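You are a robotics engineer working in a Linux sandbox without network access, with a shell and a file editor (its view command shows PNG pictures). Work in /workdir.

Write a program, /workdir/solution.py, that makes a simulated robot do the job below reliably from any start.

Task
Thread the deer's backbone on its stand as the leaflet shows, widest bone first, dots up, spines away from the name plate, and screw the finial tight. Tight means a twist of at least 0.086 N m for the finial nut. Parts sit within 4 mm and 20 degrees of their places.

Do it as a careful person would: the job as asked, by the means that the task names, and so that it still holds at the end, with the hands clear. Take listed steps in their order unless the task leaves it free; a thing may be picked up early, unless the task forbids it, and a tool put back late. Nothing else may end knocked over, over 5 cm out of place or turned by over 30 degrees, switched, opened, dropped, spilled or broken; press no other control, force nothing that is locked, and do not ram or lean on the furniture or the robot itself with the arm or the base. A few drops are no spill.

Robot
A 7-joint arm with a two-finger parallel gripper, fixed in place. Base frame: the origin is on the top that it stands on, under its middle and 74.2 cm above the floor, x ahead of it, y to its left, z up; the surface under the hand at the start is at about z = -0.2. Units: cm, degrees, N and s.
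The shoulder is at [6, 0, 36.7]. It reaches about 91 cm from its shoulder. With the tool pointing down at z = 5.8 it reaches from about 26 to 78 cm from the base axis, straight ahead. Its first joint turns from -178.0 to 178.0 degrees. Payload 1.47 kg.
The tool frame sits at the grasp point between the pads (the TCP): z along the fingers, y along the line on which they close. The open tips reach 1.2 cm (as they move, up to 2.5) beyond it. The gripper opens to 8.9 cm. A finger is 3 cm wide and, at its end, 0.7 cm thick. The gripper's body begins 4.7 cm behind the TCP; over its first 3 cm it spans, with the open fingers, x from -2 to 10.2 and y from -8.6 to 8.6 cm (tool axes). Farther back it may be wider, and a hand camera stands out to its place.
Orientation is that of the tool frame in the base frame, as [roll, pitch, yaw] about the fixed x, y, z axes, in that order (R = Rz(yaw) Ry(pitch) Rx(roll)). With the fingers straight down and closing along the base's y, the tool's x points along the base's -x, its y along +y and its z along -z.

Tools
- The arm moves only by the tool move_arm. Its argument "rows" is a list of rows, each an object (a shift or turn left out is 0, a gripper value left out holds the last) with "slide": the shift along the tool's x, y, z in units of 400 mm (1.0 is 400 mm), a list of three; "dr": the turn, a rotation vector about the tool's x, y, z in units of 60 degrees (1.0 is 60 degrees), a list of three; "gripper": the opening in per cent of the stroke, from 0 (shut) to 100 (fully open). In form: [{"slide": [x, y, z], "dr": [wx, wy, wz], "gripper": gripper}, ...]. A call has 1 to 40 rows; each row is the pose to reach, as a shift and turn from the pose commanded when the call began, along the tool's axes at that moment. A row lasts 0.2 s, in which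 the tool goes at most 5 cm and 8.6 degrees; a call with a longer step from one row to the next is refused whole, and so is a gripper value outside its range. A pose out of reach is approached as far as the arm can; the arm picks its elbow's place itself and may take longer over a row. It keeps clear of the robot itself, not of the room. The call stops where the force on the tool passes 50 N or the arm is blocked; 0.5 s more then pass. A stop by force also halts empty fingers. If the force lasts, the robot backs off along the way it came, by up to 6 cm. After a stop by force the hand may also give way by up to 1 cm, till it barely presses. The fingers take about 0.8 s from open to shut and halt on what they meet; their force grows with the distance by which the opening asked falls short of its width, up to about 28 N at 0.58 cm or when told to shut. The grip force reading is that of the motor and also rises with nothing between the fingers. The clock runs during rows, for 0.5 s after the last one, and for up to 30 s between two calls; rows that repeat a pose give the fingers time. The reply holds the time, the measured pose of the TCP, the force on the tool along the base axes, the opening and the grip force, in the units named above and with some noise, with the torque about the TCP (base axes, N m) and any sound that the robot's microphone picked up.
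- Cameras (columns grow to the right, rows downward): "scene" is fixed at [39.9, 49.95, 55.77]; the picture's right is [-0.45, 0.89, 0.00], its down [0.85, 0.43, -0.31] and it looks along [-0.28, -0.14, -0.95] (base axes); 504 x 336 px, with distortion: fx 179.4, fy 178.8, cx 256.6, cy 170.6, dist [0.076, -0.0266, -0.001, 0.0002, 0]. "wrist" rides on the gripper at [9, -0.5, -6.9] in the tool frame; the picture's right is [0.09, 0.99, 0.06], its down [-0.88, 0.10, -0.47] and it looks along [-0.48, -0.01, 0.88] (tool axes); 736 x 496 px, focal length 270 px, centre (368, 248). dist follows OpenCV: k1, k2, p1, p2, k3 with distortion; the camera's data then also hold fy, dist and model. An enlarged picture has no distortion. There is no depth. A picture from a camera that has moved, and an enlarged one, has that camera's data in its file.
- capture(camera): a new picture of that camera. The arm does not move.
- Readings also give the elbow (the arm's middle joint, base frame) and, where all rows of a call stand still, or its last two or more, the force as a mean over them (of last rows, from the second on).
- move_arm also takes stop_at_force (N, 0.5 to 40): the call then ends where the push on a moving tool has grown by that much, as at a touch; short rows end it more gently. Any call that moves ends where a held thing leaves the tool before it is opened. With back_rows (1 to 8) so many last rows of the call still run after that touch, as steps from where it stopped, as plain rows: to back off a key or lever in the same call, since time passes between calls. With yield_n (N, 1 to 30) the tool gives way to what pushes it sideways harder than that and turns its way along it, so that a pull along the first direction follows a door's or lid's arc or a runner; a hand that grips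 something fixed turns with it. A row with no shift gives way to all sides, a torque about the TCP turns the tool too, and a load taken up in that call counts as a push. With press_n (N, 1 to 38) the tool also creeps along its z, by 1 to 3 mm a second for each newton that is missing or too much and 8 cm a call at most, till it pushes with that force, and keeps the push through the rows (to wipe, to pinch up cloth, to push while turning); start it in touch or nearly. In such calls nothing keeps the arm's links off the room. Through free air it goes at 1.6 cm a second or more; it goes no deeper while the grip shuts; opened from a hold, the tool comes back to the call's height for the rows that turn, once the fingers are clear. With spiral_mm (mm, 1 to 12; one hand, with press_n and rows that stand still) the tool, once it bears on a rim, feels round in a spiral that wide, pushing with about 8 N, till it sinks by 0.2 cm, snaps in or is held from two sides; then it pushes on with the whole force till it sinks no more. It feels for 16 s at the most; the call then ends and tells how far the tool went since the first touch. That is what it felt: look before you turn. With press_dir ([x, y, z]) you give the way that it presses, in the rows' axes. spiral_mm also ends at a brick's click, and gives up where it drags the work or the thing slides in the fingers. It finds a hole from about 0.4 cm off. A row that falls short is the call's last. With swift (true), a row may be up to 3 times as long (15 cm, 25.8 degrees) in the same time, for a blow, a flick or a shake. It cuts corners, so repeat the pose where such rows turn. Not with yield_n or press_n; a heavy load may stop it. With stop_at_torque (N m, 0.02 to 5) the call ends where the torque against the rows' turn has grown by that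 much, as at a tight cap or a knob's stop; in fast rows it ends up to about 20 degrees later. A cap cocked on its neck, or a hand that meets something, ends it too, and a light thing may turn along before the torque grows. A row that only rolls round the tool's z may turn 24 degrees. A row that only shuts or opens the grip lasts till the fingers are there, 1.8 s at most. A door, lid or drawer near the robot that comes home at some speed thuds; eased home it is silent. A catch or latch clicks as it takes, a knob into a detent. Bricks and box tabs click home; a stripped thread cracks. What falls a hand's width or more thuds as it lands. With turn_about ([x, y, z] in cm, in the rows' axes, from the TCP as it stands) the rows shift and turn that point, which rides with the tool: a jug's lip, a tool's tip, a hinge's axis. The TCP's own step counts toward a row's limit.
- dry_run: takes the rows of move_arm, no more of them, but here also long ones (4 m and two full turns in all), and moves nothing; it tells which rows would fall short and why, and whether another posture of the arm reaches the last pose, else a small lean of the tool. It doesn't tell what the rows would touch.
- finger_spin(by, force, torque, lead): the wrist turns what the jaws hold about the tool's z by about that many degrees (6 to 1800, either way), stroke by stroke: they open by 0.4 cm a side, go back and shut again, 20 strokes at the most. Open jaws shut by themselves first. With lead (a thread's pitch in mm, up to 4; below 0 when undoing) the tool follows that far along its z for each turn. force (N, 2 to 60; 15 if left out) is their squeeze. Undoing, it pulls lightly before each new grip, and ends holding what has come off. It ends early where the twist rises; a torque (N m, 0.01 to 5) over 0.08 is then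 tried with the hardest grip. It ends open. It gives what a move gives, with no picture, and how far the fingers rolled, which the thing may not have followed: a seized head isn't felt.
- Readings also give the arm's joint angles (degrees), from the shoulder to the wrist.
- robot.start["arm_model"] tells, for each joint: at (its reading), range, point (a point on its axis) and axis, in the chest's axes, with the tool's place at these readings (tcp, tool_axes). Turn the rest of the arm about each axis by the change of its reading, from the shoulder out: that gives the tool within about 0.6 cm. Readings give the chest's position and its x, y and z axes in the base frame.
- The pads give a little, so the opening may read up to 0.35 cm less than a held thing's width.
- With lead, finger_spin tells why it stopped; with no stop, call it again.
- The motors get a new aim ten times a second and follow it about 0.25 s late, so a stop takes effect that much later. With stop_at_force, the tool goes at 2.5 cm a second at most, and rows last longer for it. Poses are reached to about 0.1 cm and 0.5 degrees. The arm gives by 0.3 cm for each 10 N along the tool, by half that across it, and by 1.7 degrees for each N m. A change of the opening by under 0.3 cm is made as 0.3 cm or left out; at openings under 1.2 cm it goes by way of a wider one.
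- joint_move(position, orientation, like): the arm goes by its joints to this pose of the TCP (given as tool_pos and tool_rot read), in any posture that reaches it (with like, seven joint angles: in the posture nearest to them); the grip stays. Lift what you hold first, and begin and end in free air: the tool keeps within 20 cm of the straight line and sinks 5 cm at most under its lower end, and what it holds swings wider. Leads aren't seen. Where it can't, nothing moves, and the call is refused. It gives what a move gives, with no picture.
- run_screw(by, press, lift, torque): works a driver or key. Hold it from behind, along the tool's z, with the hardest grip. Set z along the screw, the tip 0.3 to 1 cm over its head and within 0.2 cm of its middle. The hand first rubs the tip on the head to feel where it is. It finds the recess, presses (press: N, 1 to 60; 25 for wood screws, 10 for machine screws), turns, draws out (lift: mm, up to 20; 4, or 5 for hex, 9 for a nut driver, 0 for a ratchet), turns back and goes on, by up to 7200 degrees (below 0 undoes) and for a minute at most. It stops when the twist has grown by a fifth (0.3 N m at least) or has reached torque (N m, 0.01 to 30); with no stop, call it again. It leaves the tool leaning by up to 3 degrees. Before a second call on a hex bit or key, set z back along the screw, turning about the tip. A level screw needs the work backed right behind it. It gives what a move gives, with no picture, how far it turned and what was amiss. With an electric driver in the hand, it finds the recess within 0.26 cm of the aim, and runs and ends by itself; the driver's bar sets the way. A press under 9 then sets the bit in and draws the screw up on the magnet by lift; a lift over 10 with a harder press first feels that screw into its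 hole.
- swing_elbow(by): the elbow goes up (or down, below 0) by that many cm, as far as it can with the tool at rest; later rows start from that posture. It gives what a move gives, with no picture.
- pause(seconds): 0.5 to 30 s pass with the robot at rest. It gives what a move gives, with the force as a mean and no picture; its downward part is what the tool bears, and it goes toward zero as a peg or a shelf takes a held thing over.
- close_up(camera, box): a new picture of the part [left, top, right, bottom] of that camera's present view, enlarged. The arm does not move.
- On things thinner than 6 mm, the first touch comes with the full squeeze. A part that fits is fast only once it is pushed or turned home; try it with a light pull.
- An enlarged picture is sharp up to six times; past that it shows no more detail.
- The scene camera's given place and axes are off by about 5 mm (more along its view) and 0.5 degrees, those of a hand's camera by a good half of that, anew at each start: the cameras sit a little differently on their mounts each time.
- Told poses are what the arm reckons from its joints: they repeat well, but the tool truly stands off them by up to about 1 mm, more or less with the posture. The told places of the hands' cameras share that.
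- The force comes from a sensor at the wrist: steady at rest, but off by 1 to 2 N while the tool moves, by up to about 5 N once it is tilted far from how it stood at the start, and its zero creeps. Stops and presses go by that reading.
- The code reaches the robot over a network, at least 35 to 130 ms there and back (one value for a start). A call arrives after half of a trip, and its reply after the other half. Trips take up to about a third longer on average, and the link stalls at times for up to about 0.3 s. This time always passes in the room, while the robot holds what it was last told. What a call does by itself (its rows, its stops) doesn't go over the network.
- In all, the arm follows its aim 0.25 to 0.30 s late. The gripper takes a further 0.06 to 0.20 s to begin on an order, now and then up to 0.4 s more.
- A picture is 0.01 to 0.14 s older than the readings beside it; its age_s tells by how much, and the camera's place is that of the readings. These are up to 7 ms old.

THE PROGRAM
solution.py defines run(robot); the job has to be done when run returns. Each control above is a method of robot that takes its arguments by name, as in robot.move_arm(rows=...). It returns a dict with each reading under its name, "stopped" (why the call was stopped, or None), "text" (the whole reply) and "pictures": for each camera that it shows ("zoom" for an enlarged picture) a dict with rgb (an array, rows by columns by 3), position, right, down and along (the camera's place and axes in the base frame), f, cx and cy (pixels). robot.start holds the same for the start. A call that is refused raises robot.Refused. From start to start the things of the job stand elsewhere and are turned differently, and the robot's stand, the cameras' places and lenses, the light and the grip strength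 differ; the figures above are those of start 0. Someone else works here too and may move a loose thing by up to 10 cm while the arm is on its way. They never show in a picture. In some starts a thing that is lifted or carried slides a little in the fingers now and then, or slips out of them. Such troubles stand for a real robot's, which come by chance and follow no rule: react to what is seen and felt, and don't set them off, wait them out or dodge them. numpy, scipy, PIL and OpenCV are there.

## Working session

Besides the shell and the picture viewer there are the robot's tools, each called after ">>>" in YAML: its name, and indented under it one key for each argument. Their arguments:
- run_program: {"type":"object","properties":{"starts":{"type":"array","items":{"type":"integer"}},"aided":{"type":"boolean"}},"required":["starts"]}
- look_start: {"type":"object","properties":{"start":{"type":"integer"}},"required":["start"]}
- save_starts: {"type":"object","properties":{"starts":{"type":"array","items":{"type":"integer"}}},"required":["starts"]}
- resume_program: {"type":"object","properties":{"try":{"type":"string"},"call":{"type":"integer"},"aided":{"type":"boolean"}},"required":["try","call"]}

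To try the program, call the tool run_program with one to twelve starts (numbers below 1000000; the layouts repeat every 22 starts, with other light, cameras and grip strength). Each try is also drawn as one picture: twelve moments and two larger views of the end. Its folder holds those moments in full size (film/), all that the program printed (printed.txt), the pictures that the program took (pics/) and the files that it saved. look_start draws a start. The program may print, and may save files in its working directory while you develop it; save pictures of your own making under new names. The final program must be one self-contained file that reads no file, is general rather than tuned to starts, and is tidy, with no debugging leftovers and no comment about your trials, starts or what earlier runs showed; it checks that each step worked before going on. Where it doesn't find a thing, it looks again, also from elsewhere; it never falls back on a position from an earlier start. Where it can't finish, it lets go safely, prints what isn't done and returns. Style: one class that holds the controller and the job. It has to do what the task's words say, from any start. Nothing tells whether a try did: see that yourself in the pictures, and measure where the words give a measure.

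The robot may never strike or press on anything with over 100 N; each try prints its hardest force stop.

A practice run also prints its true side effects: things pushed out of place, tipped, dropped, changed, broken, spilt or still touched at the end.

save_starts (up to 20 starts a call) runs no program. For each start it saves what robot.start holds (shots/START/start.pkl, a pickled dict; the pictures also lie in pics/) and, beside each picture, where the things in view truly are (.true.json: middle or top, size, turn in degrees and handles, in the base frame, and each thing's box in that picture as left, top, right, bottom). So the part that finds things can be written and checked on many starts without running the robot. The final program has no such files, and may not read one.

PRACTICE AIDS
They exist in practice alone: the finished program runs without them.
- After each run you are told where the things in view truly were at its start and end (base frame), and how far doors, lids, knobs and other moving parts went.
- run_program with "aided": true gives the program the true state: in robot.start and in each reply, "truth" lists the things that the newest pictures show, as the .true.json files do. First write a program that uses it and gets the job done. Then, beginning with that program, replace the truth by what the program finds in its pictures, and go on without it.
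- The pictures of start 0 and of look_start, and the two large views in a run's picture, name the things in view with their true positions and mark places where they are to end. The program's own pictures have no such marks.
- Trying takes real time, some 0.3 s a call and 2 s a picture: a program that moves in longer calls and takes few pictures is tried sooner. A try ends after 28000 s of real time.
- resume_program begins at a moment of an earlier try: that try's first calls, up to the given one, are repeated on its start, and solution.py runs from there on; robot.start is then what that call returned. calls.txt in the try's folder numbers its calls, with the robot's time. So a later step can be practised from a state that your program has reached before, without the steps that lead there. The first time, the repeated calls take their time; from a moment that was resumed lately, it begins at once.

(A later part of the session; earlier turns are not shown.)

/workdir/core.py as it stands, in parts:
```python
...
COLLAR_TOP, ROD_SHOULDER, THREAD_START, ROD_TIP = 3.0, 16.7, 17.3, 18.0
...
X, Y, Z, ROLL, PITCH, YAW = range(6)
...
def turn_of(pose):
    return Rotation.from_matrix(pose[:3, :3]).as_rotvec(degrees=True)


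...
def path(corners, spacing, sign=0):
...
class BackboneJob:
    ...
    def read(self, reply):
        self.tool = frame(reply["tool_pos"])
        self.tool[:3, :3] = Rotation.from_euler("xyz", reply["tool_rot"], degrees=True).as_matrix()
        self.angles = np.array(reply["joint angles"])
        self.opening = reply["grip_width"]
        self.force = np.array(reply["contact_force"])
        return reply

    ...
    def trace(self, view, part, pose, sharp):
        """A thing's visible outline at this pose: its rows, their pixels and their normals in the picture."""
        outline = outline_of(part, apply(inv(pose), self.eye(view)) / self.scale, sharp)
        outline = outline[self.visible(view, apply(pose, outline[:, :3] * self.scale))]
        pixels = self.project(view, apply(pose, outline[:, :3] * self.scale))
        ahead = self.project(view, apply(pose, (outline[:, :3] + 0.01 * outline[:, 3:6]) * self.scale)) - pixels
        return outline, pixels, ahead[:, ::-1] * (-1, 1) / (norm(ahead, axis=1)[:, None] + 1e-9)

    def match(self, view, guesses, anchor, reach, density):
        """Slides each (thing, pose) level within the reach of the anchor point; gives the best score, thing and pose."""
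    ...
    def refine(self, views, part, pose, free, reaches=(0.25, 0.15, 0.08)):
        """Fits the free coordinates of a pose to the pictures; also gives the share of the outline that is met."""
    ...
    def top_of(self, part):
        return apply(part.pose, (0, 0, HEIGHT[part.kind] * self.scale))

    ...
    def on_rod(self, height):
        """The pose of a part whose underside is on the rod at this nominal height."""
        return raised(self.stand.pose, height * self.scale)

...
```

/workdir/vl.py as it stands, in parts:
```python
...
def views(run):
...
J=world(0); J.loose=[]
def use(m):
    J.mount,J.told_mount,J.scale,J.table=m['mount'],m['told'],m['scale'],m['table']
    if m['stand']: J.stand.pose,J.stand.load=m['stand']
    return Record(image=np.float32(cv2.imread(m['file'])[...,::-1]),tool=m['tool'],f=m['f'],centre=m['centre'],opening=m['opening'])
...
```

View /workdir/v/a.jpg

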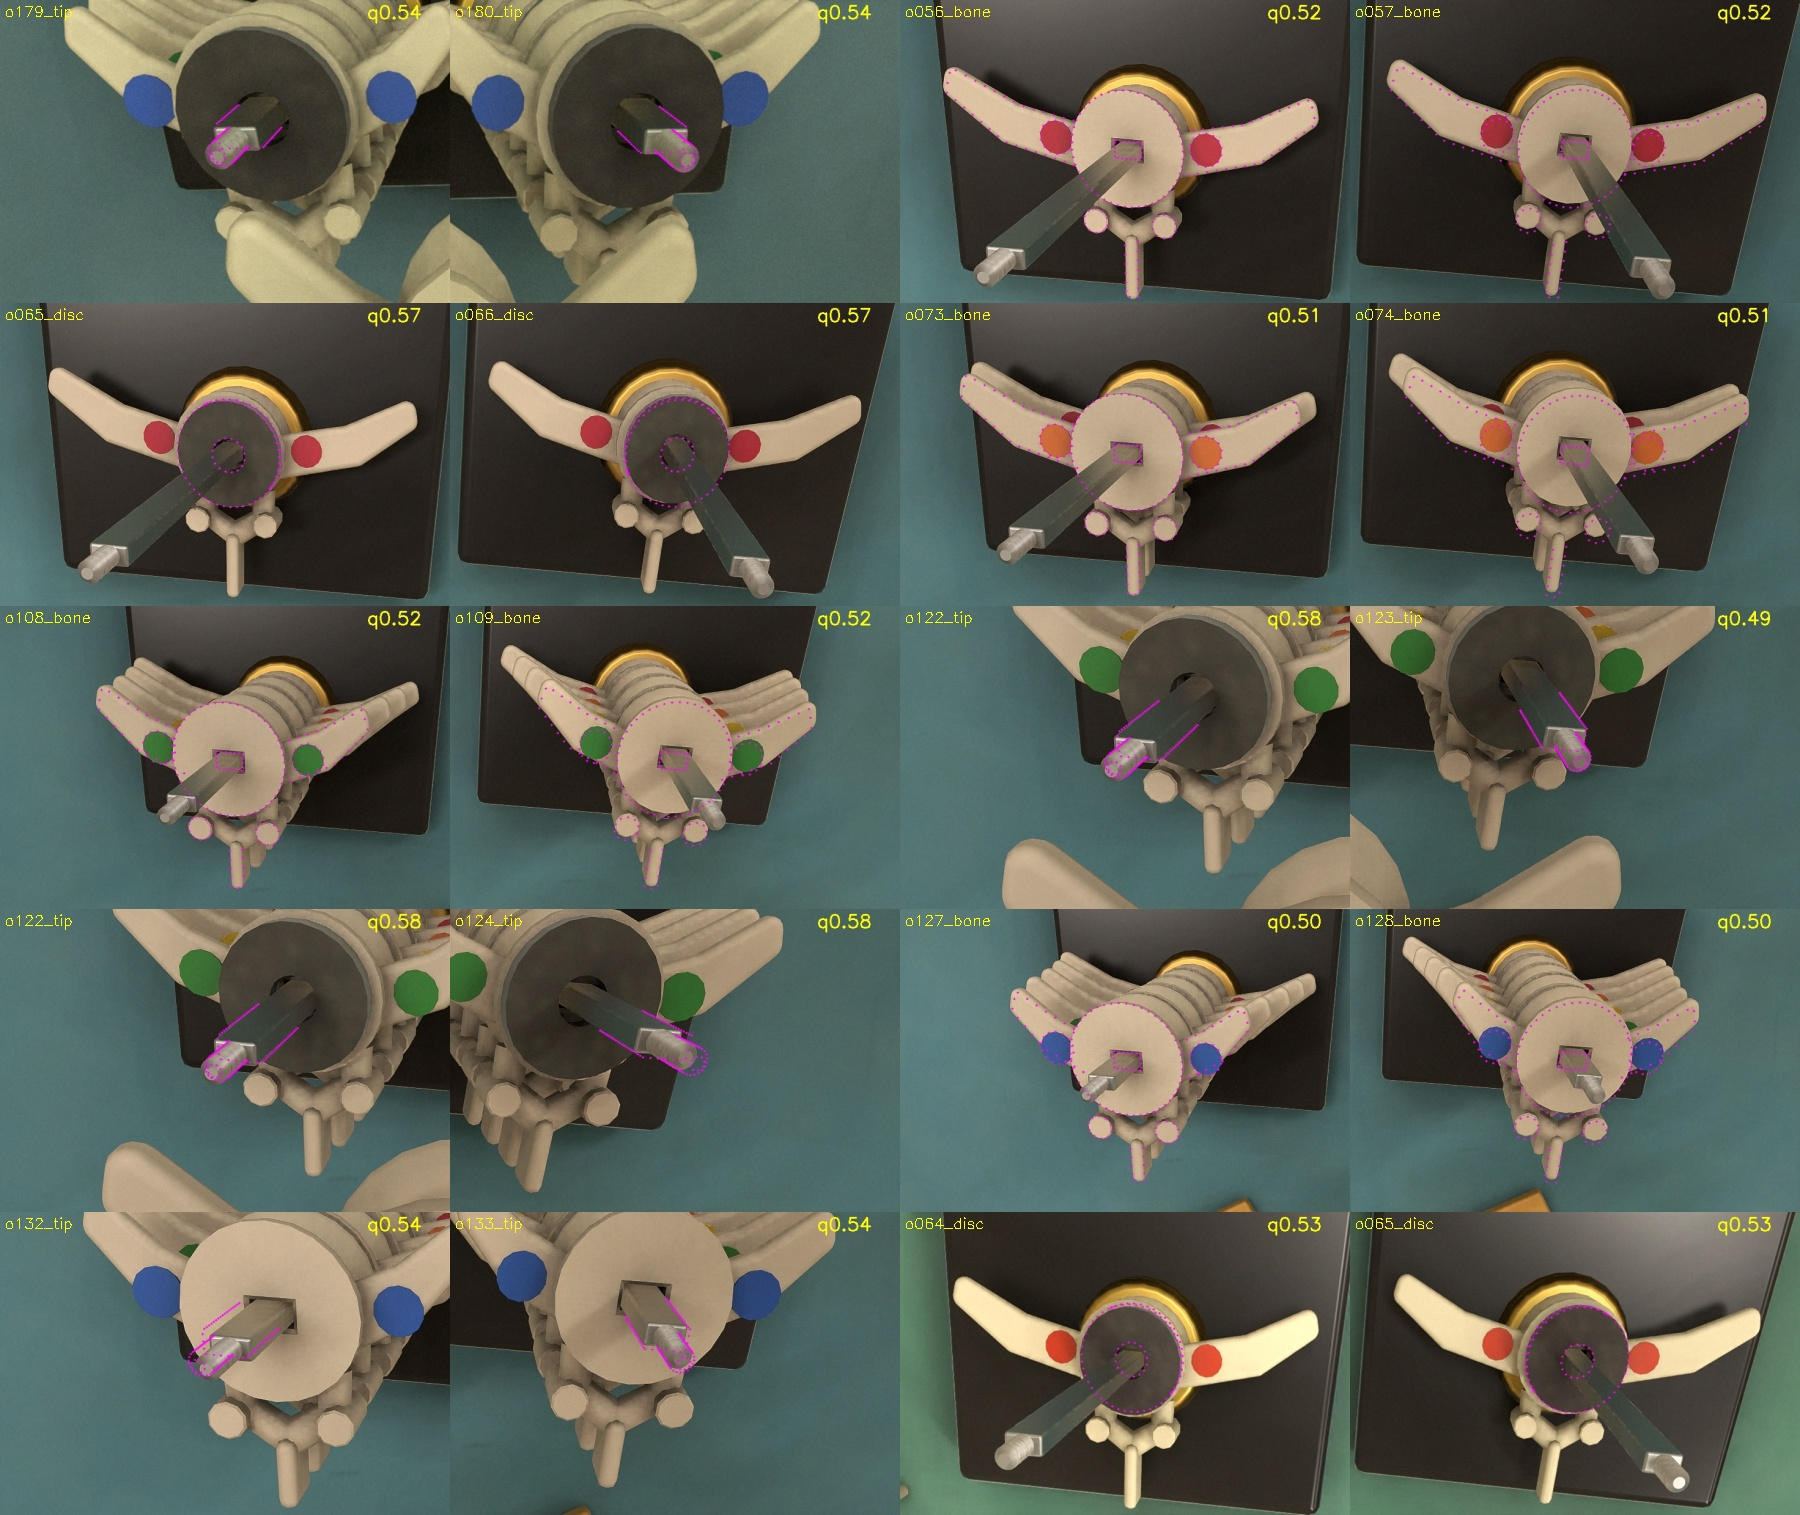

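```bash
cd /workdir && cat > t7.py <<'E'
from vl import *
import re,sys
for d in sorted(glob.glob('runs/02[23]*'))[int(sys.argv[1])::2]:
    run=os.path.basename(d); V=views(run); out=[]
    tr=open(d+'/trace.txt').read()
    for m in re.finditer(r'refine bone pic\[(\d+), (\d+)\] q([\d.]+).*\n< is_seated True',tr):
        a,b=V[int(m.group(1))],V[int(m.group(2))]
        if not a['file'] or not b['file']: continue
        ps=[]
        for x in (a,b):
            v=use(x); part=Record(kind='bone',rank=round(J.stand.load/2.4),pose=J.on_rod(COLLAR_TOP+J.stand.load))
            p=J.match(v,[(part,part.pose)],J.top_of(part),.4,14)[2]; p,q=J.refine([v],part,p,(X,Y,YAW),(.15,.1,.06))
            ps.append((inv(part.pose)@p,q))
        out.append(np.r_[(ps[0][0]-ps[1][0])[:2,3],(ps[0][0]+ps[1][0])[:2,3]/2,(turn_of(ps[0][0])[2]+turn_of(ps[1][0])[2])/2,min(ps[0][1],ps[1][1])])
    if out:
        o=np.array(out); print(run,'dy',o[:,1],'dx %.2f'%o[:,0].mean(),'first',o[0,2:4],'last',o[-1,2:4],'yaw %.1f minq %.2f'%(o[:,4].mean(),o[:,5].min()),re.search(r'adjust True (\d)',tr).group(1))
E
(python3 t7.py 0 > /tmp/a & python3 t7.py 1 >/tmp/b; wait; cat /tmp/a /tmp/b)
```

```text
022_start10 dy [-0.04 -0.08 -0.01 -0.04  0.01 -0.04] dx -0.03 first [0.04 0.12] last [-0.02  0.03] yaw -0.0 minq 0.70 7
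022_start12 dy [ 0.01 -0.01 -0.03 -0.05 -0.05  0.01] dx -0.04 first [-0.06  0.01] last [-0.06  0.05] yaw -0.1 minq 0.78 6
022_start6 dy [-0.03 -0.03 -0.01 -0.03 -0.04 -0.01] dx -0.02 first [0.   0.04] last [-0.04  0.  ] yaw 0.2 minq 0.73 5
022_start8 dy [0.06 0.01 0.04 0.06 0.04 0.04] dx -0.08 first [-0.04 -0.09] last [ 0.01 -0.04] yaw 0.1 minq 0.76 6
023_start13 dy [ 0.02  0.02  0.03 -0.    0.03  0.02] dx -0.05 first [ 0.07 -0.07] last [0.04 0.03] yaw 0.0 minq 0.75 5
023_start16 dy [-0.02 -0.01  0.01 -0.   -0.03] dx -0.02 first [-0.1  -0.06] last [-0.07  0.03] yaw 0.5 minq 0.72 5
023_start18 dy [0.01 0.05 0.01 0.03 0.04 0.02] dx -0.04 first [ 0.08 -0.03] last [ 0.02 -0.01] yaw -0.0 minq 0.73 6
023_start20 dy [-0.02  0.    0.01 -0.01  0.01 -0.  ] dx -0.05 first [-0.02 -0.05] last [-0.03  0.03] yaw -0.0 minq 0.75 6
023_start4 dy [ 0.03 -0.03  0.03  0.    0.    0.01] dx -0.11 first [-0.01 -0.05] last [ 0.09 -0.05] yaw 0.1 minq 0.76 5
022_start11 dy [ 0.01  0.01 -0.   -0.02 -0.   -0.02] dx -0.04 first [0.05 0.01] last [-0.02  0.03] yaw -0.3 minq 0.78 7
022_start4 dy [0.11 0.19 0.11 0.11 0.12 0.12] dx -0.10 first [ 0.06 -0.11] last [ 0.04 -0.03] yaw 0.4 minq 0.58 5
022_start7 dy [0.05 0.03 0.02 0.07 0.03 0.06] dx -0.04 first [ 0.02 -0.03] last [ 0.04 -0.03] yaw 0.1 minq 0.66 7
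022_start9 dy [-0.05 -0.03 -0.   -0.   -0.06 -0.03] dx -0.00 first [-0.05  0.04] last [-0.08  0.01] yaw 0.1 minq 0.72 6
023_start15 dy [0.01 0.02 0.04 0.01 0.05 0.02] dx -0.02 first [-0.02 -0.04] last [ 0.02 -0.03] yaw -0.4 minq 0.72 6
023_start17 dy [-0.02 -0.04  0.02 -0.04 -0.02] dx -0.02 first [-0.05  0.03] last [-0.02  0.02] yaw -0.0 minq 0.74 5
023_start19 dy [0.01] dx -0.01 first [0.05 0.02] last [0.05 0.02] yaw 0.3 minq 0.72 6
023_start21 dy [ 0.05 -0.02  0.    0.02 -0.01  0.01] dx -0.04 first [ 0.01 -0.03] last [-0.06  0.02] yaw 0.3 minq 0.75 7
023_start6 dy [-0.02  0.04 -0.02  0.02 -0.02] dx -0.05 first [ 0.03 -0.03] last [-0.03  0.01] yaw 0.3 minq 0.72 5
```

```bash
cd /workdir && ls && wc -l core.py dev.py && sed -n 1,420p core.py
```

```text
build.sh
c1.py
core.py
dev.py
draw.py
ed.py
ev.sh
exp.py
exp_head.py
f1.py
f2.py
fit0.py
g1.py
keep
layouts.pkl
m.py
m2.py
mc.py
offline.py
ortho.py
pics
runs
shots
sm.sh
solution.py
start0
t1.py
t2.py
t3.py
t4.py
t5.py
t6.py
t7.py
tile.py
tr.sh
v
vl.py
xlib.py
 1351 core.py
  103 dev.py
 1454 total
"""Threads the deer's backbone on its stand and screws the finial tight.

Units are cm, degrees and N. A pose is a 4 x 4 matrix. A part's frame has its origin in the middle
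of its underside and z along its hole. A bone's y points along its spine, the stand's y away from
its name plate. The shapes below are nominal: the kit's scale is measured at each start.

An outline has a row for each point on an edge: position, tangent, and 1 if the picture is known to
be brighter on the tangent's left, -1 if darker, else 0.
"""
from contextlib import suppress
from functools import lru_cache
from itertools import islice, product
from types import SimpleNamespace as Record

import cv2
import numpy as np
from numpy.linalg import inv, norm
from scipy.optimize import least_squares
from scipy.spatial.transform import Rotation

BONES = 6
HEIGHT = {"bone": 1.9, "disc": 0.5, "nut": 2.2, "stand": 2.0}
RADIUS = {"bone": 5.6, "disc": 1.5, "nut": 1.25, "stand": 8.2}
GIRTH = {"bone": 1.7, "nut": 1.21}
FALLEN = {"bone": [[(-25, 2), (25, 2)], [(90, 1.7)]],
          "disc": [[(20, 1.3)], [(40, 1.5)], [(60, 1.7)]],
          "nut": [[(90, 1.2)], [(35, 1.3)], [(125, 1.2)]]}
PEG_SEAT = 1.7
FELT_SQUEEZE = 0.07
COLLAR_TOP, ROD_SHOULDER, THREAD_START, ROD_TIP = 3.0, 16.7, 17.3, 18.0
THREAD_LEAD_MM = 0.7
TWIST_NM = 0.15

STROKE = 8.88
FINGER_TIP = 2.5
FINGER_HALF_WIDTH = 1.5
SHOULDER = np.array([6.0, 0.0])
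PEDESTAL = (-14, -13.2, 6.5), (13.2, 21.6, 10)
LEANS = (0, 10, 18, 26, 34, 42)

CELL = 0.25
GROUND = np.stack(np.meshgrid(np.arange(-30, 110, CELL), np.arange(-95, 95, CELL)), axis=-1)
X, Y, Z, ROLL, PITCH, YAW = range(6)


# ---------------------------------------------------------------- geometry

def frame(at=(0, 0, 0), turn=(0, 0, 0)):
    """The pose with this origin and rotation vector."""
    pose = np.eye(4)
    pose[:3, :3] = cv2.Rodrigues(np.radians(np.asarray(turn, float)))[0]
    pose[:3, 3] = at
    return pose


def hand_frame(at, heading, lean=0):
    """Fingers down and camera side toward the heading; a lean swings the fingers that way."""
    return frame(at, (0, 0, heading)) @ frame(turn=(0, -lean, 0)) @ frame(turn=(180, 0, 0))


def corner_frame(at, heading, lean, behind):
    """The hand frame that has the fingers' lowest corners so far behind this point."""
    corner = np.subtract(at, (*behind * toward(heading), 0))
    return hand_frame(corner, heading, lean) @ frame((FINGER_HALF_WIDTH, 0, -FINGER_TIP))


def finger_span(lean, rise):
    """From where to where a leaning finger reaches ahead of its lowest corner, so far above that."""
    cos, sin = toward(lean + 1e-6)
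    return -rise * sin / cos, np.minimum(rise * cos / sin, (2 * FINGER_HALF_WIDTH - rise * sin) / cos)


def raised(pose, by):
    return frame((0, 0, by)) @ pose


def apply(pose, points):
    return np.asarray(points) @ pose[:3, :3].T + pose[:3, 3]


def turn_of(pose):
    return Rotation.from_matrix(pose[:3, :3]).as_rotvec(degrees=True)


def heading_of(vector):
    return np.degrees(np.arctan2(vector[1], vector[0]))


def toward(heading):
    return np.array([np.cos(np.radians(heading)), np.sin(np.radians(heading))])


def tilt_of(pose):
    return np.degrees(np.arccos(np.clip(pose[2, 2], -1, 1)))


def apart(a, b):
    """The level distance between two poses."""
    return norm(a[:2, 3] - b[:2, 3])


def box_distance(points, low, high):
    beyond = np.maximum(np.subtract(low, points), np.subtract(points, high))
    return norm(np.maximum(beyond, 0), axis=-1) + np.minimum(beyond.max(axis=-1), 0)


def hidden_by_box(eye, points, low, high, margin):
    rays = points - eye + 1e-9
    a, b = (np.minimum(low, high) - margin - eye) / rays, (np.maximum(low, high) + margin - eye) / rays
    enter, leave = np.minimum(a, b).max(axis=1), np.maximum(a, b).min(axis=1)
    return (enter < leave) & (enter < 1) & (leave > 0)


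def pillar_distance(points, at, radius, top):
    beyond = np.c_[norm(points[:, :2] - at, axis=1) - radius, points[:, 2] - top]
    return norm(np.maximum(beyond, 0), axis=1) + np.minimum(beyond.max(axis=1), 0)


# ---------------------------------------------------------------- shapes of the kit

def circle(centre, radius, count, sign=0):
    angle = (np.arange(count) + 0.5) * 2 * np.pi / count
    cos, sin, zero = np.cos(angle), np.sin(angle), np.zeros(count)
    return np.c_[centre + radius * np.c_[cos, sin, zero], -sin, cos, zero, zero + sign]


def path(corners, spacing, sign=0):
    corners = np.asarray(corners, float)
    legs = np.diff(corners, axis=0)
    ends = np.r_[0, np.cumsum(norm(legs, axis=1))]
    along = np.arange(spacing / 2, ends[-1], spacing)
    leg = np.searchsorted(ends, along) - 1
    tangent = legs[leg] / norm(legs[leg], axis=1)[:, None]
    return np.c_[corners[leg] + tangent * (along - ends[leg])[:, None], tangent, 0 * along + sign]


def rectangle(x, y, z):
    return np.array([(x, -y, z), (x, y, z), (-x, y, z), (-x, -y, z), (x, -y, z)])


def lathe(profile, at=(0, 0), count=48):
    """Points on a turned shape with these (radius, height) steps."""
    return np.vstack([circle((*at, z), radius, count)[:, :3] for radius, z in profile])


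def silhouette(points, eye, spacing, sign=0):
    """The outline of a convex shape as seen from the eye."""
    rays = points - eye
    along = rays.mean(axis=0) / norm(rays.mean(axis=0))
    right = np.cross(along, np.eye(3)[np.argmin(abs(along))])
    flat = np.c_[rays @ right, rays @ np.cross(right, along)] / (rays @ along)[:, None]
    hull = cv2.convexHull(np.float32(1000 * flat), returnPoints=False).ravel()
    return path(points[np.r_[hull, hull[0]]], spacing, sign)


def facing(rim, eye):
    """The part of a rim round the z axis that is turned to the eye."""
    return rim[rim[:, :2] @ eye[:2] > (rim[:, :2] ** 2).sum(axis=1)]


def wing(rank, side, z):
    widest = np.array([(1.62, -.57), (3.32, -.9), (5.31, -1.77), (5.53, -1.1), (3.9, .18), (1.57, .74)])
    narrowest = np.array([(1.63, -.6), (2.15, -1.05), (2.86, -1.6), (3.06, -1.05), (2.5, -.1), (1.58, .62)])
    corners = widest + (narrowest - widest) * rank / (BONES - 1)
    return np.c_[corners * (side, 1), np.full(len(corners), z)][::side]


def spine_end(rank):
    return 4.63 - 0.14 * rank


def spine(rank, z):
    return [(0.2, 2.8, z), (0.2, spine_end(rank), z), (-0.2, spine_end(rank), z), (-0.2, 2.8, z)]


BONE_FLIP = frame((0, 0, 1.9), (0, 180, 0))
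BONE_DOTS = np.vstack([circle((side * 2.26, -0.1, 1.267), 0.48, 14) for side in (1, -1)])
BONE_FACE = np.vstack([circle((0, 0, 1.9), 1.654, 48, 1), path(rectangle(0.394, 0.247, 1.817), 0.13, -1),
                       *(circle((side * 1.061, 2.215, 1.642), 0.37, 10, 1) for side in (1, -1))])
BOARD_SIDES = np.vstack([path([(-6, side, 0.75 - PEG_SEAT), (6, side, 0.75 - PEG_SEAT)], 0.2) for side in (2.5, -2.5)])
DISC_SOLID = lathe([(1.5, 0), (1.5, 0.25), (1.5, 0.5)])
NUT_SOLID = lathe([(0.8, 0), (1.225, 0.32), (1.225, 0.65), (1.225, 1.0), (1.245, 1.33), (0.88, 1.85), (0.36, 2.12), (0.01, 2.19)])
BASE_SOLID = np.vstack([lathe([(0.25, 0.2), (0.25, 1.75), (0.18, 1.93), (0.01, 2.0)], corner[:2], 12)
                        for corner in rectangle(6.25, 4.75, 0)[:4]])
ROD_SOLID = np.vstack([rectangle(0.345, 0.195, z)[:4] for z in (COLLAR_TOP, ROD_SHOULDER)])
STUD_SOLID = lathe([(0.2, ROD_SHOULDER), (0.2, ROD_TIP - 0.17), (0.1, ROD_TIP)])


@lru_cache(None)
def bone_limbs(rank):
    return np.vstack([path(corners, 0.3, 1) for corners in (wing(rank, 1, 1.1), wing(rank, -1, 1.1), spine(rank, 1.45))])


@lru_cache(None)
def solid_of(kind, rank):
    """Points on a part's surface."""
    if kind != "bone":
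        return DISC_SOLID if kind == "disc" else NUT_SOLID
    levels = np.linspace(0.3, 1.6, 7)
    body = lathe([(1.65, 0), (1.65, 0.15), (1.65, 0.3), (1.4, 0.95), (1.65, 1.6), (1.65, 1.75), (1.65, 1.9)])
    posts = [lathe([(0.37, z) for z in levels], (side * 1.06, 2.2), 12) for side in (1, -1)]
    edges = [spine(rank, z) for z in levels] + [wing(rank, side, z) for side in (1, -1) for z in (0.75, 1, 1.2)]
    edges += [[(1.2, 1.2, z), (1.2, 2.3, z), (0, 2.95, z), (-1.2, 2.3, z), (-1.2, 1.2, z)] for z in (0.75, 1.2)]
    return np.vstack([body, *posts, *(path(corners, 0.15)[:, :3] for corners in edges)])


def outline_of(part, eye, sharp):
    """A thing's edges as seen from the eye; with sharp, those alone that serve for exact measuring."""
    if part.kind == "bone":
        edges = np.vstack([BONE_FACE] + [BONE_DOTS] * int(eye[2] > 0) + [bone_limbs(part.rank)] * (not sharp))
        side = frame() if eye[2] > 0 else BONE_FLIP
        return np.c_[apply(side, edges[:, :3]), edges[:, 3:6] @ side[:3, :3].T, edges[:, 6]]
    if part.kind == "disc":
        return np.vstack([silhouette(DISC_SOLID, eye, 0.2), facing(circle((0, 0, 0.5), 1.5, 48), eye),
                          circle((0, 0, 0.5), 0.48, 16)])
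    if part.kind == "board":
        return BOARD_SIDES
    if part.kind == "nut":
        return np.vstack([silhouette(NUT_SOLID, eye, 0.12), facing(circle((0, 0, 1.33), 1.245, 64), eye)])
    if part.kind == "stand":
        base = silhouette(BASE_SOLID, eye, 0.4)
        return base if part.load else np.vstack([base, circle((0, 0, 2.73), 1.98, 40, 1)])
    stud, rod = silhouette(STUD_SOLID, eye, 0.06), silhouette(ROD_SOLID, eye, 0.12)
    bare = max(COLLAR_TOP + part.load + 0.1, ROD_SHOULDER - 2.5)
    return np.vstack([stud[stud[:, 2] > ROD_SHOULDER + 0.05], rod[rod[:, 2] > bare], circle((0, 0, ROD_TIP), 0.1, 8)])


# ---------------------------------------------------------------- picture helpers

def sample(image, pixels):
    pixels = np.float32(pixels)
    return cv2.remap(image, pixels[..., 0], pixels[..., 1], cv2.INTER_LINEAR, borderMode=cv2.BORDER_REPLICATE)


def edge_maps(image, bins):
    """For each direction, how clearly the picture gets darker that way; then the same for any change."""
    logs = np.log(cv2.GaussianBlur(image, (0, 0), 0.7) + 12)
    across, down = (cv2.Sobel(logs, cv2.CV_32F, *order) / 8 for order in ((1, 0), (0, 1)))
    total = np.sqrt((across ** 2 + down ** 2).sum(axis=2)) + 1e-6
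    signed, unsigned = [], []
    for index in range(bins):
        cos, sin = np.float32(toward(index * 360 / bins))
        slope = cos * across + sin * down
        size = norm(slope, axis=2)
        unsigned.append(size / (size + 0.04) * (size / total) ** 6)
        signed.append(unsigned[-1] * (slope.sum(axis=2) < 0))
    return np.array([(each + cv2.dilate(each, np.ones((3, 3)))) / 2 for each in signed + unsigned])


def ring_mean(mask, inner, outer):
    """For each ground cell, the mean of the mask between two distances from it."""
    steps = np.arange(-round(outer / CELL), round(outer / CELL) + 1) * CELL
    distance = np.hypot(*np.meshgrid(steps, steps))
    kernel = np.float32((distance >= inner) & (distance <= outer))
    return cv2.filter2D(np.float32(mask), -1, kernel / kernel.sum())


def peaks(score, least, spacing, most):
    """The ground places of the highest separate scores."""
    score, found = score.copy(), []
    while len(found) < most and score.max() > least:
        row, column = np.unravel_index(score.argmax(), score.shape)
        found.append(GROUND[row, column])
        cv2.circle(score, (int(column), int(row)), int(spacing / CELL), 0, -1)
    return found


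class BackboneJob:
    """The arm's controller and the job. A step that cannot be done raises RuntimeError."""

    def __init__(self, robot):
        self.robot = robot
        start = robot.start
        self.read(start)
        self.aim = self.tool
        chest = frame(start["chest position"])
        chest[:3, :3] = np.transpose(start["chest axes"])
        model = start["arm_model"]
        tool = frame(model["tcp"])
        tool[:3, :3] = np.transpose(model["tool_axes"])
        self.arm = Record(angles=np.array(model["at"]), limits=np.array(model["range"]), tool=chest @ tool,
                          points=apply(chest, model["point"]), axes=np.array(model["axis"]) @ chest[:3, :3].T)
        self.told_mount = inv(self.tool) @ self.camera_pose(robot.capture(camera="wrist")["pictures"]["wrist"])
        self.mount = self.told_mount
        self.table = -0.5
        self.scale = 1.0
        self.calibrated = False
        self.mat = np.zeros(GROUND.shape[:2], bool)
        self.bare = np.zeros(GROUND.shape[:2], bool)
        self.paper = np.zeros(GROUND.shape[:2], bool)
        self.leaflet = None
        self.stand = None
        self.stand_heights = []
        self.wanted = [each for rank in range(BONES) for each in (("disc", 0), ("bone", rank))][1:] + [("nut", 0)]
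        self.loose = []
        self.dismissed = []
        self.pegs = []
        self.held = None

    # ------------------------------------------------------------ kinematics and room

    def forward(self, angles):
        """The tool's pose, and a point on each joint's axis and its direction."""
        pose, points, axes = np.eye(4), [], []
        for point, axis, change in zip(self.arm.points, self.arm.axes, angles - self.arm.angles):
            points.append(apply(pose, point))
            axes.append(pose[:3, :3] @ axis)
            joint = frame(turn=axis * change)
            joint[:3, 3] = point - joint[:3, :3] @ point
            pose = pose @ joint
        return pose @ self.arm.tool, np.array(points), np.array(axes)

    def posture(self, goal):
        """Joint angles for a tool pose, with the elbow out to a side if the wrist would reach its limit, or None."""
        out = heading_of(apply(goal, (0, 0, -25))[:2] - SHOULDER)
        for swivel in (0, 60, -60):
            like = np.array([out + swivel, 20, -swivel, 110, 0, 50, 0])
            rest = inv(self.forward(like)[0]) @ goal
            like[6] = heading_of((rest[0, 0] + rest[1, 1], rest[1, 0] - rest[0, 1]))
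            angles = self.posture_like(goal, like)
            if angles is not None or not swivel and abs(like[6]) < 150:
                break
        return angles

    def posture_like(self, goal, like):
        """Joint angles for a tool pose that are near these, with the elbow up and away from the limits, or None."""
        low, high = (self.arm.limits + (5, -5)).T
        low[3], low[4], high[4] = 27, -90, 90
        angles = np.clip(like, low, high)
        ease = np.array([1, 1, 0.15, 1, 1, 1, 1])
        for _ in range(35):
            pose, points, axes = self.forward(angles)
            error = np.r_[(goal - pose)[:3, 3] / 30, np.radians(turn_of(goal @ inv(pose)))]
            if abs(error).max() < 5e-4:
                return angles if abs(axes[3, 2]) < 0.55 and abs(angles[0]) < 135 else None
            jacobian = np.vstack([np.cross(axes, pose[:3, 3] - points).T / 30, axes.T])
            weights = ease
            for _ in range(2):
                weighted = jacobian * weights
                step = weights * (weighted.T @ np.linalg.solve(weighted @ weighted.T + 1e-4 * np.eye(6), error))
                weights = ease * ~((angles <= low) & (step < 0) | (angles >= high) & (step > 0))
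            angles = np.clip(angles + np.degrees(step) * min(1, 0.35 / abs(step).max()), low, high)
        return None

    def spheres(self, angles, opening):
        """Centres and radii of spheres round the forearm, the hand and what it holds."""
        tool, joints, _ = self.forward(angles)
        hand = [(-3.8, 0, -9.8, 2.8), (5.5, 0, -10.5, 1), (0, 0, -16, 4.8), (0, 0, -21, 4.3), (0, 0, -26, 4.6),
                (*apply(self.mount, (0, 0, -1.2)), 2.2)]
        for side in (1, -1):
            pad = side * (opening / 2 + 0.35)
            hand += [(1.2, pad, 2.2, 0.35), (-1.2, pad, 2.2, 0.35), (0, pad + side * 0.2, 0, 1.6),
                     (0, side * (3.7 + 0.37 * opening), -4, 1.7), (0, side * 2.6, -7, 3.1), (0, side * 1.4, -11.5, 3.7)]
        hand = np.array(hand)
        if self.held:
            surface = solid_of(self.held.kind, self.held.rank)[::12] * self.scale
            hand = np.vstack([hand, np.c_[apply(self.held.in_hand, surface), np.full(len(surface), 0.3)]])
        forearm = joints[5] + np.outer((0, 0.25, 0.5), joints[3] - joints[5])
        return np.vstack([apply(tool, hand[:, :3]), forearm]), np.r_[hand[:, 3], 6, 6, 6.5]

    def clearance(self, angles, opening, target=None):
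        """The gap between the hand and all that is known in the room, bar the target."""
        centres, radii = self.spheres(angles, opening)
        fingers = radii < 1.65
        gaps = [np.where(fingers, np.inf, centres[:, 2] - self.table),
                box_distance(centres, *PEDESTAL),
                pillar_distance(centres, SHOULDER, 5.5, 42), pillar_distance(centres, (-11, 17), 4, 200)]
        if self.leaflet is not None:
            local = apply(inv(self.leaflet), centres)
            gaps.append(np.maximum(box_distance(local, (-24, 0, -9), (24, 21, 29)), local @ (0, -0.91, 0.41)))
        if self.stand and self.stand is not target:
            local = apply(inv(self.stand.pose), centres) / self.scale
            top = COLLAR_TOP + self.stand.load
            stack = (5.5, -1.8, 0.8, min(top, 9.5)), (4, -1.8, 0.8, top), (1.7, -1.7, 2.7, top), (0.3, 0, 4.7, top)
            for x, front, back, z in stack * bool(self.stand.load):
                gaps.append(self.scale * box_distance(local, (-x, front, COLLAR_TOP), (x, back, z)))
            gaps += [self.scale * box_distance(local, (-6.5, -5, -9), (6.5, 5, HEIGHT["stand"])) + 0.8 * fingers,
                     self.scale * pillar_distance(local, (0, 0), 2, COLLAR_TOP) + 0.6 * fingers,
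                     self.scale * pillar_distance(local, (0, 0), 0.8, ROD_TIP)]
        for peg in self.pegs:
            gaps.append(pillar_distance(centres, peg, 0.3, self.table + 1.5))
        for part in self.loose:
            if part is not target and norm(centres - part.pose[:3, 3], axis=1).min() < 16:
                surface = apply(part.pose, solid_of(part.kind, part.rank)[::5] * self.scale)
                gaps.append(norm(centres[:, None] - surface, axis=2).min(axis=1) + 0.7)
        return (np.min(gaps, axis=0) - radii).min()

    # ------------------------------------------------------------ moving

    def read(self, reply):
        self.tool = frame(reply["tool_pos"])
        self.tool[:3, :3] = Rotation.from_euler("xyz", reply["tool_rot"], degrees=True).as_matrix()
        self.angles = np.array(reply["joint angles"])
        self.opening = reply["grip_width"]
        self.force = np.array(reply["contact_force"])
        return reply

    def glide(self, goal, step=2.5, **stops):
        """Goes straight to the goal by so many cm a row; tells whether it got there."""
        change = inv(self.aim) @ goal
        shift, turn = change[:3, 3], turn_of(change)
        count = int(min(38, max(norm(shift) / step, norm(turn) / 8))) + 1
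        return self.follow([self.aim @ frame(shift * share, turn * share) for share in np.arange(1, count + 1) / count], **stops)

    def follow(self, poses, **stops):
        changes = [inv(self.aim) @ pose for pose in poses + poses[-1:]]
        rows = [{"slide": (change[:3, 3] / 40).tolist(), "dr": (turn_of(change) / 60).tolist()} for change in changes]
        return self.arrive(self.robot.move_arm(rows=rows, **stops), poses[-1])

    def arrive(self, reply, goal):
        """Keeps track of the commanded pose, round which the measured one scatters; tells whether the goal was reached."""
        stopped = self.read(reply)["stopped"]
        miss = inv(goal) @ self.tool
        share = 1 if stopped or norm(miss[:3, 3]) > 0.3 or norm(turn_of(miss)) > 1 else 0.2
        self.aim = goal @ frame(share * miss[:3, 3], share * turn_of(miss))
        return not stopped and norm(miss[:3, 3]) < 0.6 and norm(turn_of(miss)) < 3

    def grip(self, opening):
        row = {"gripper": float(np.clip(100 * opening / STROKE, 0, 100))}
        self.read(self.robot.move_arm(rows=[row, row]))
```

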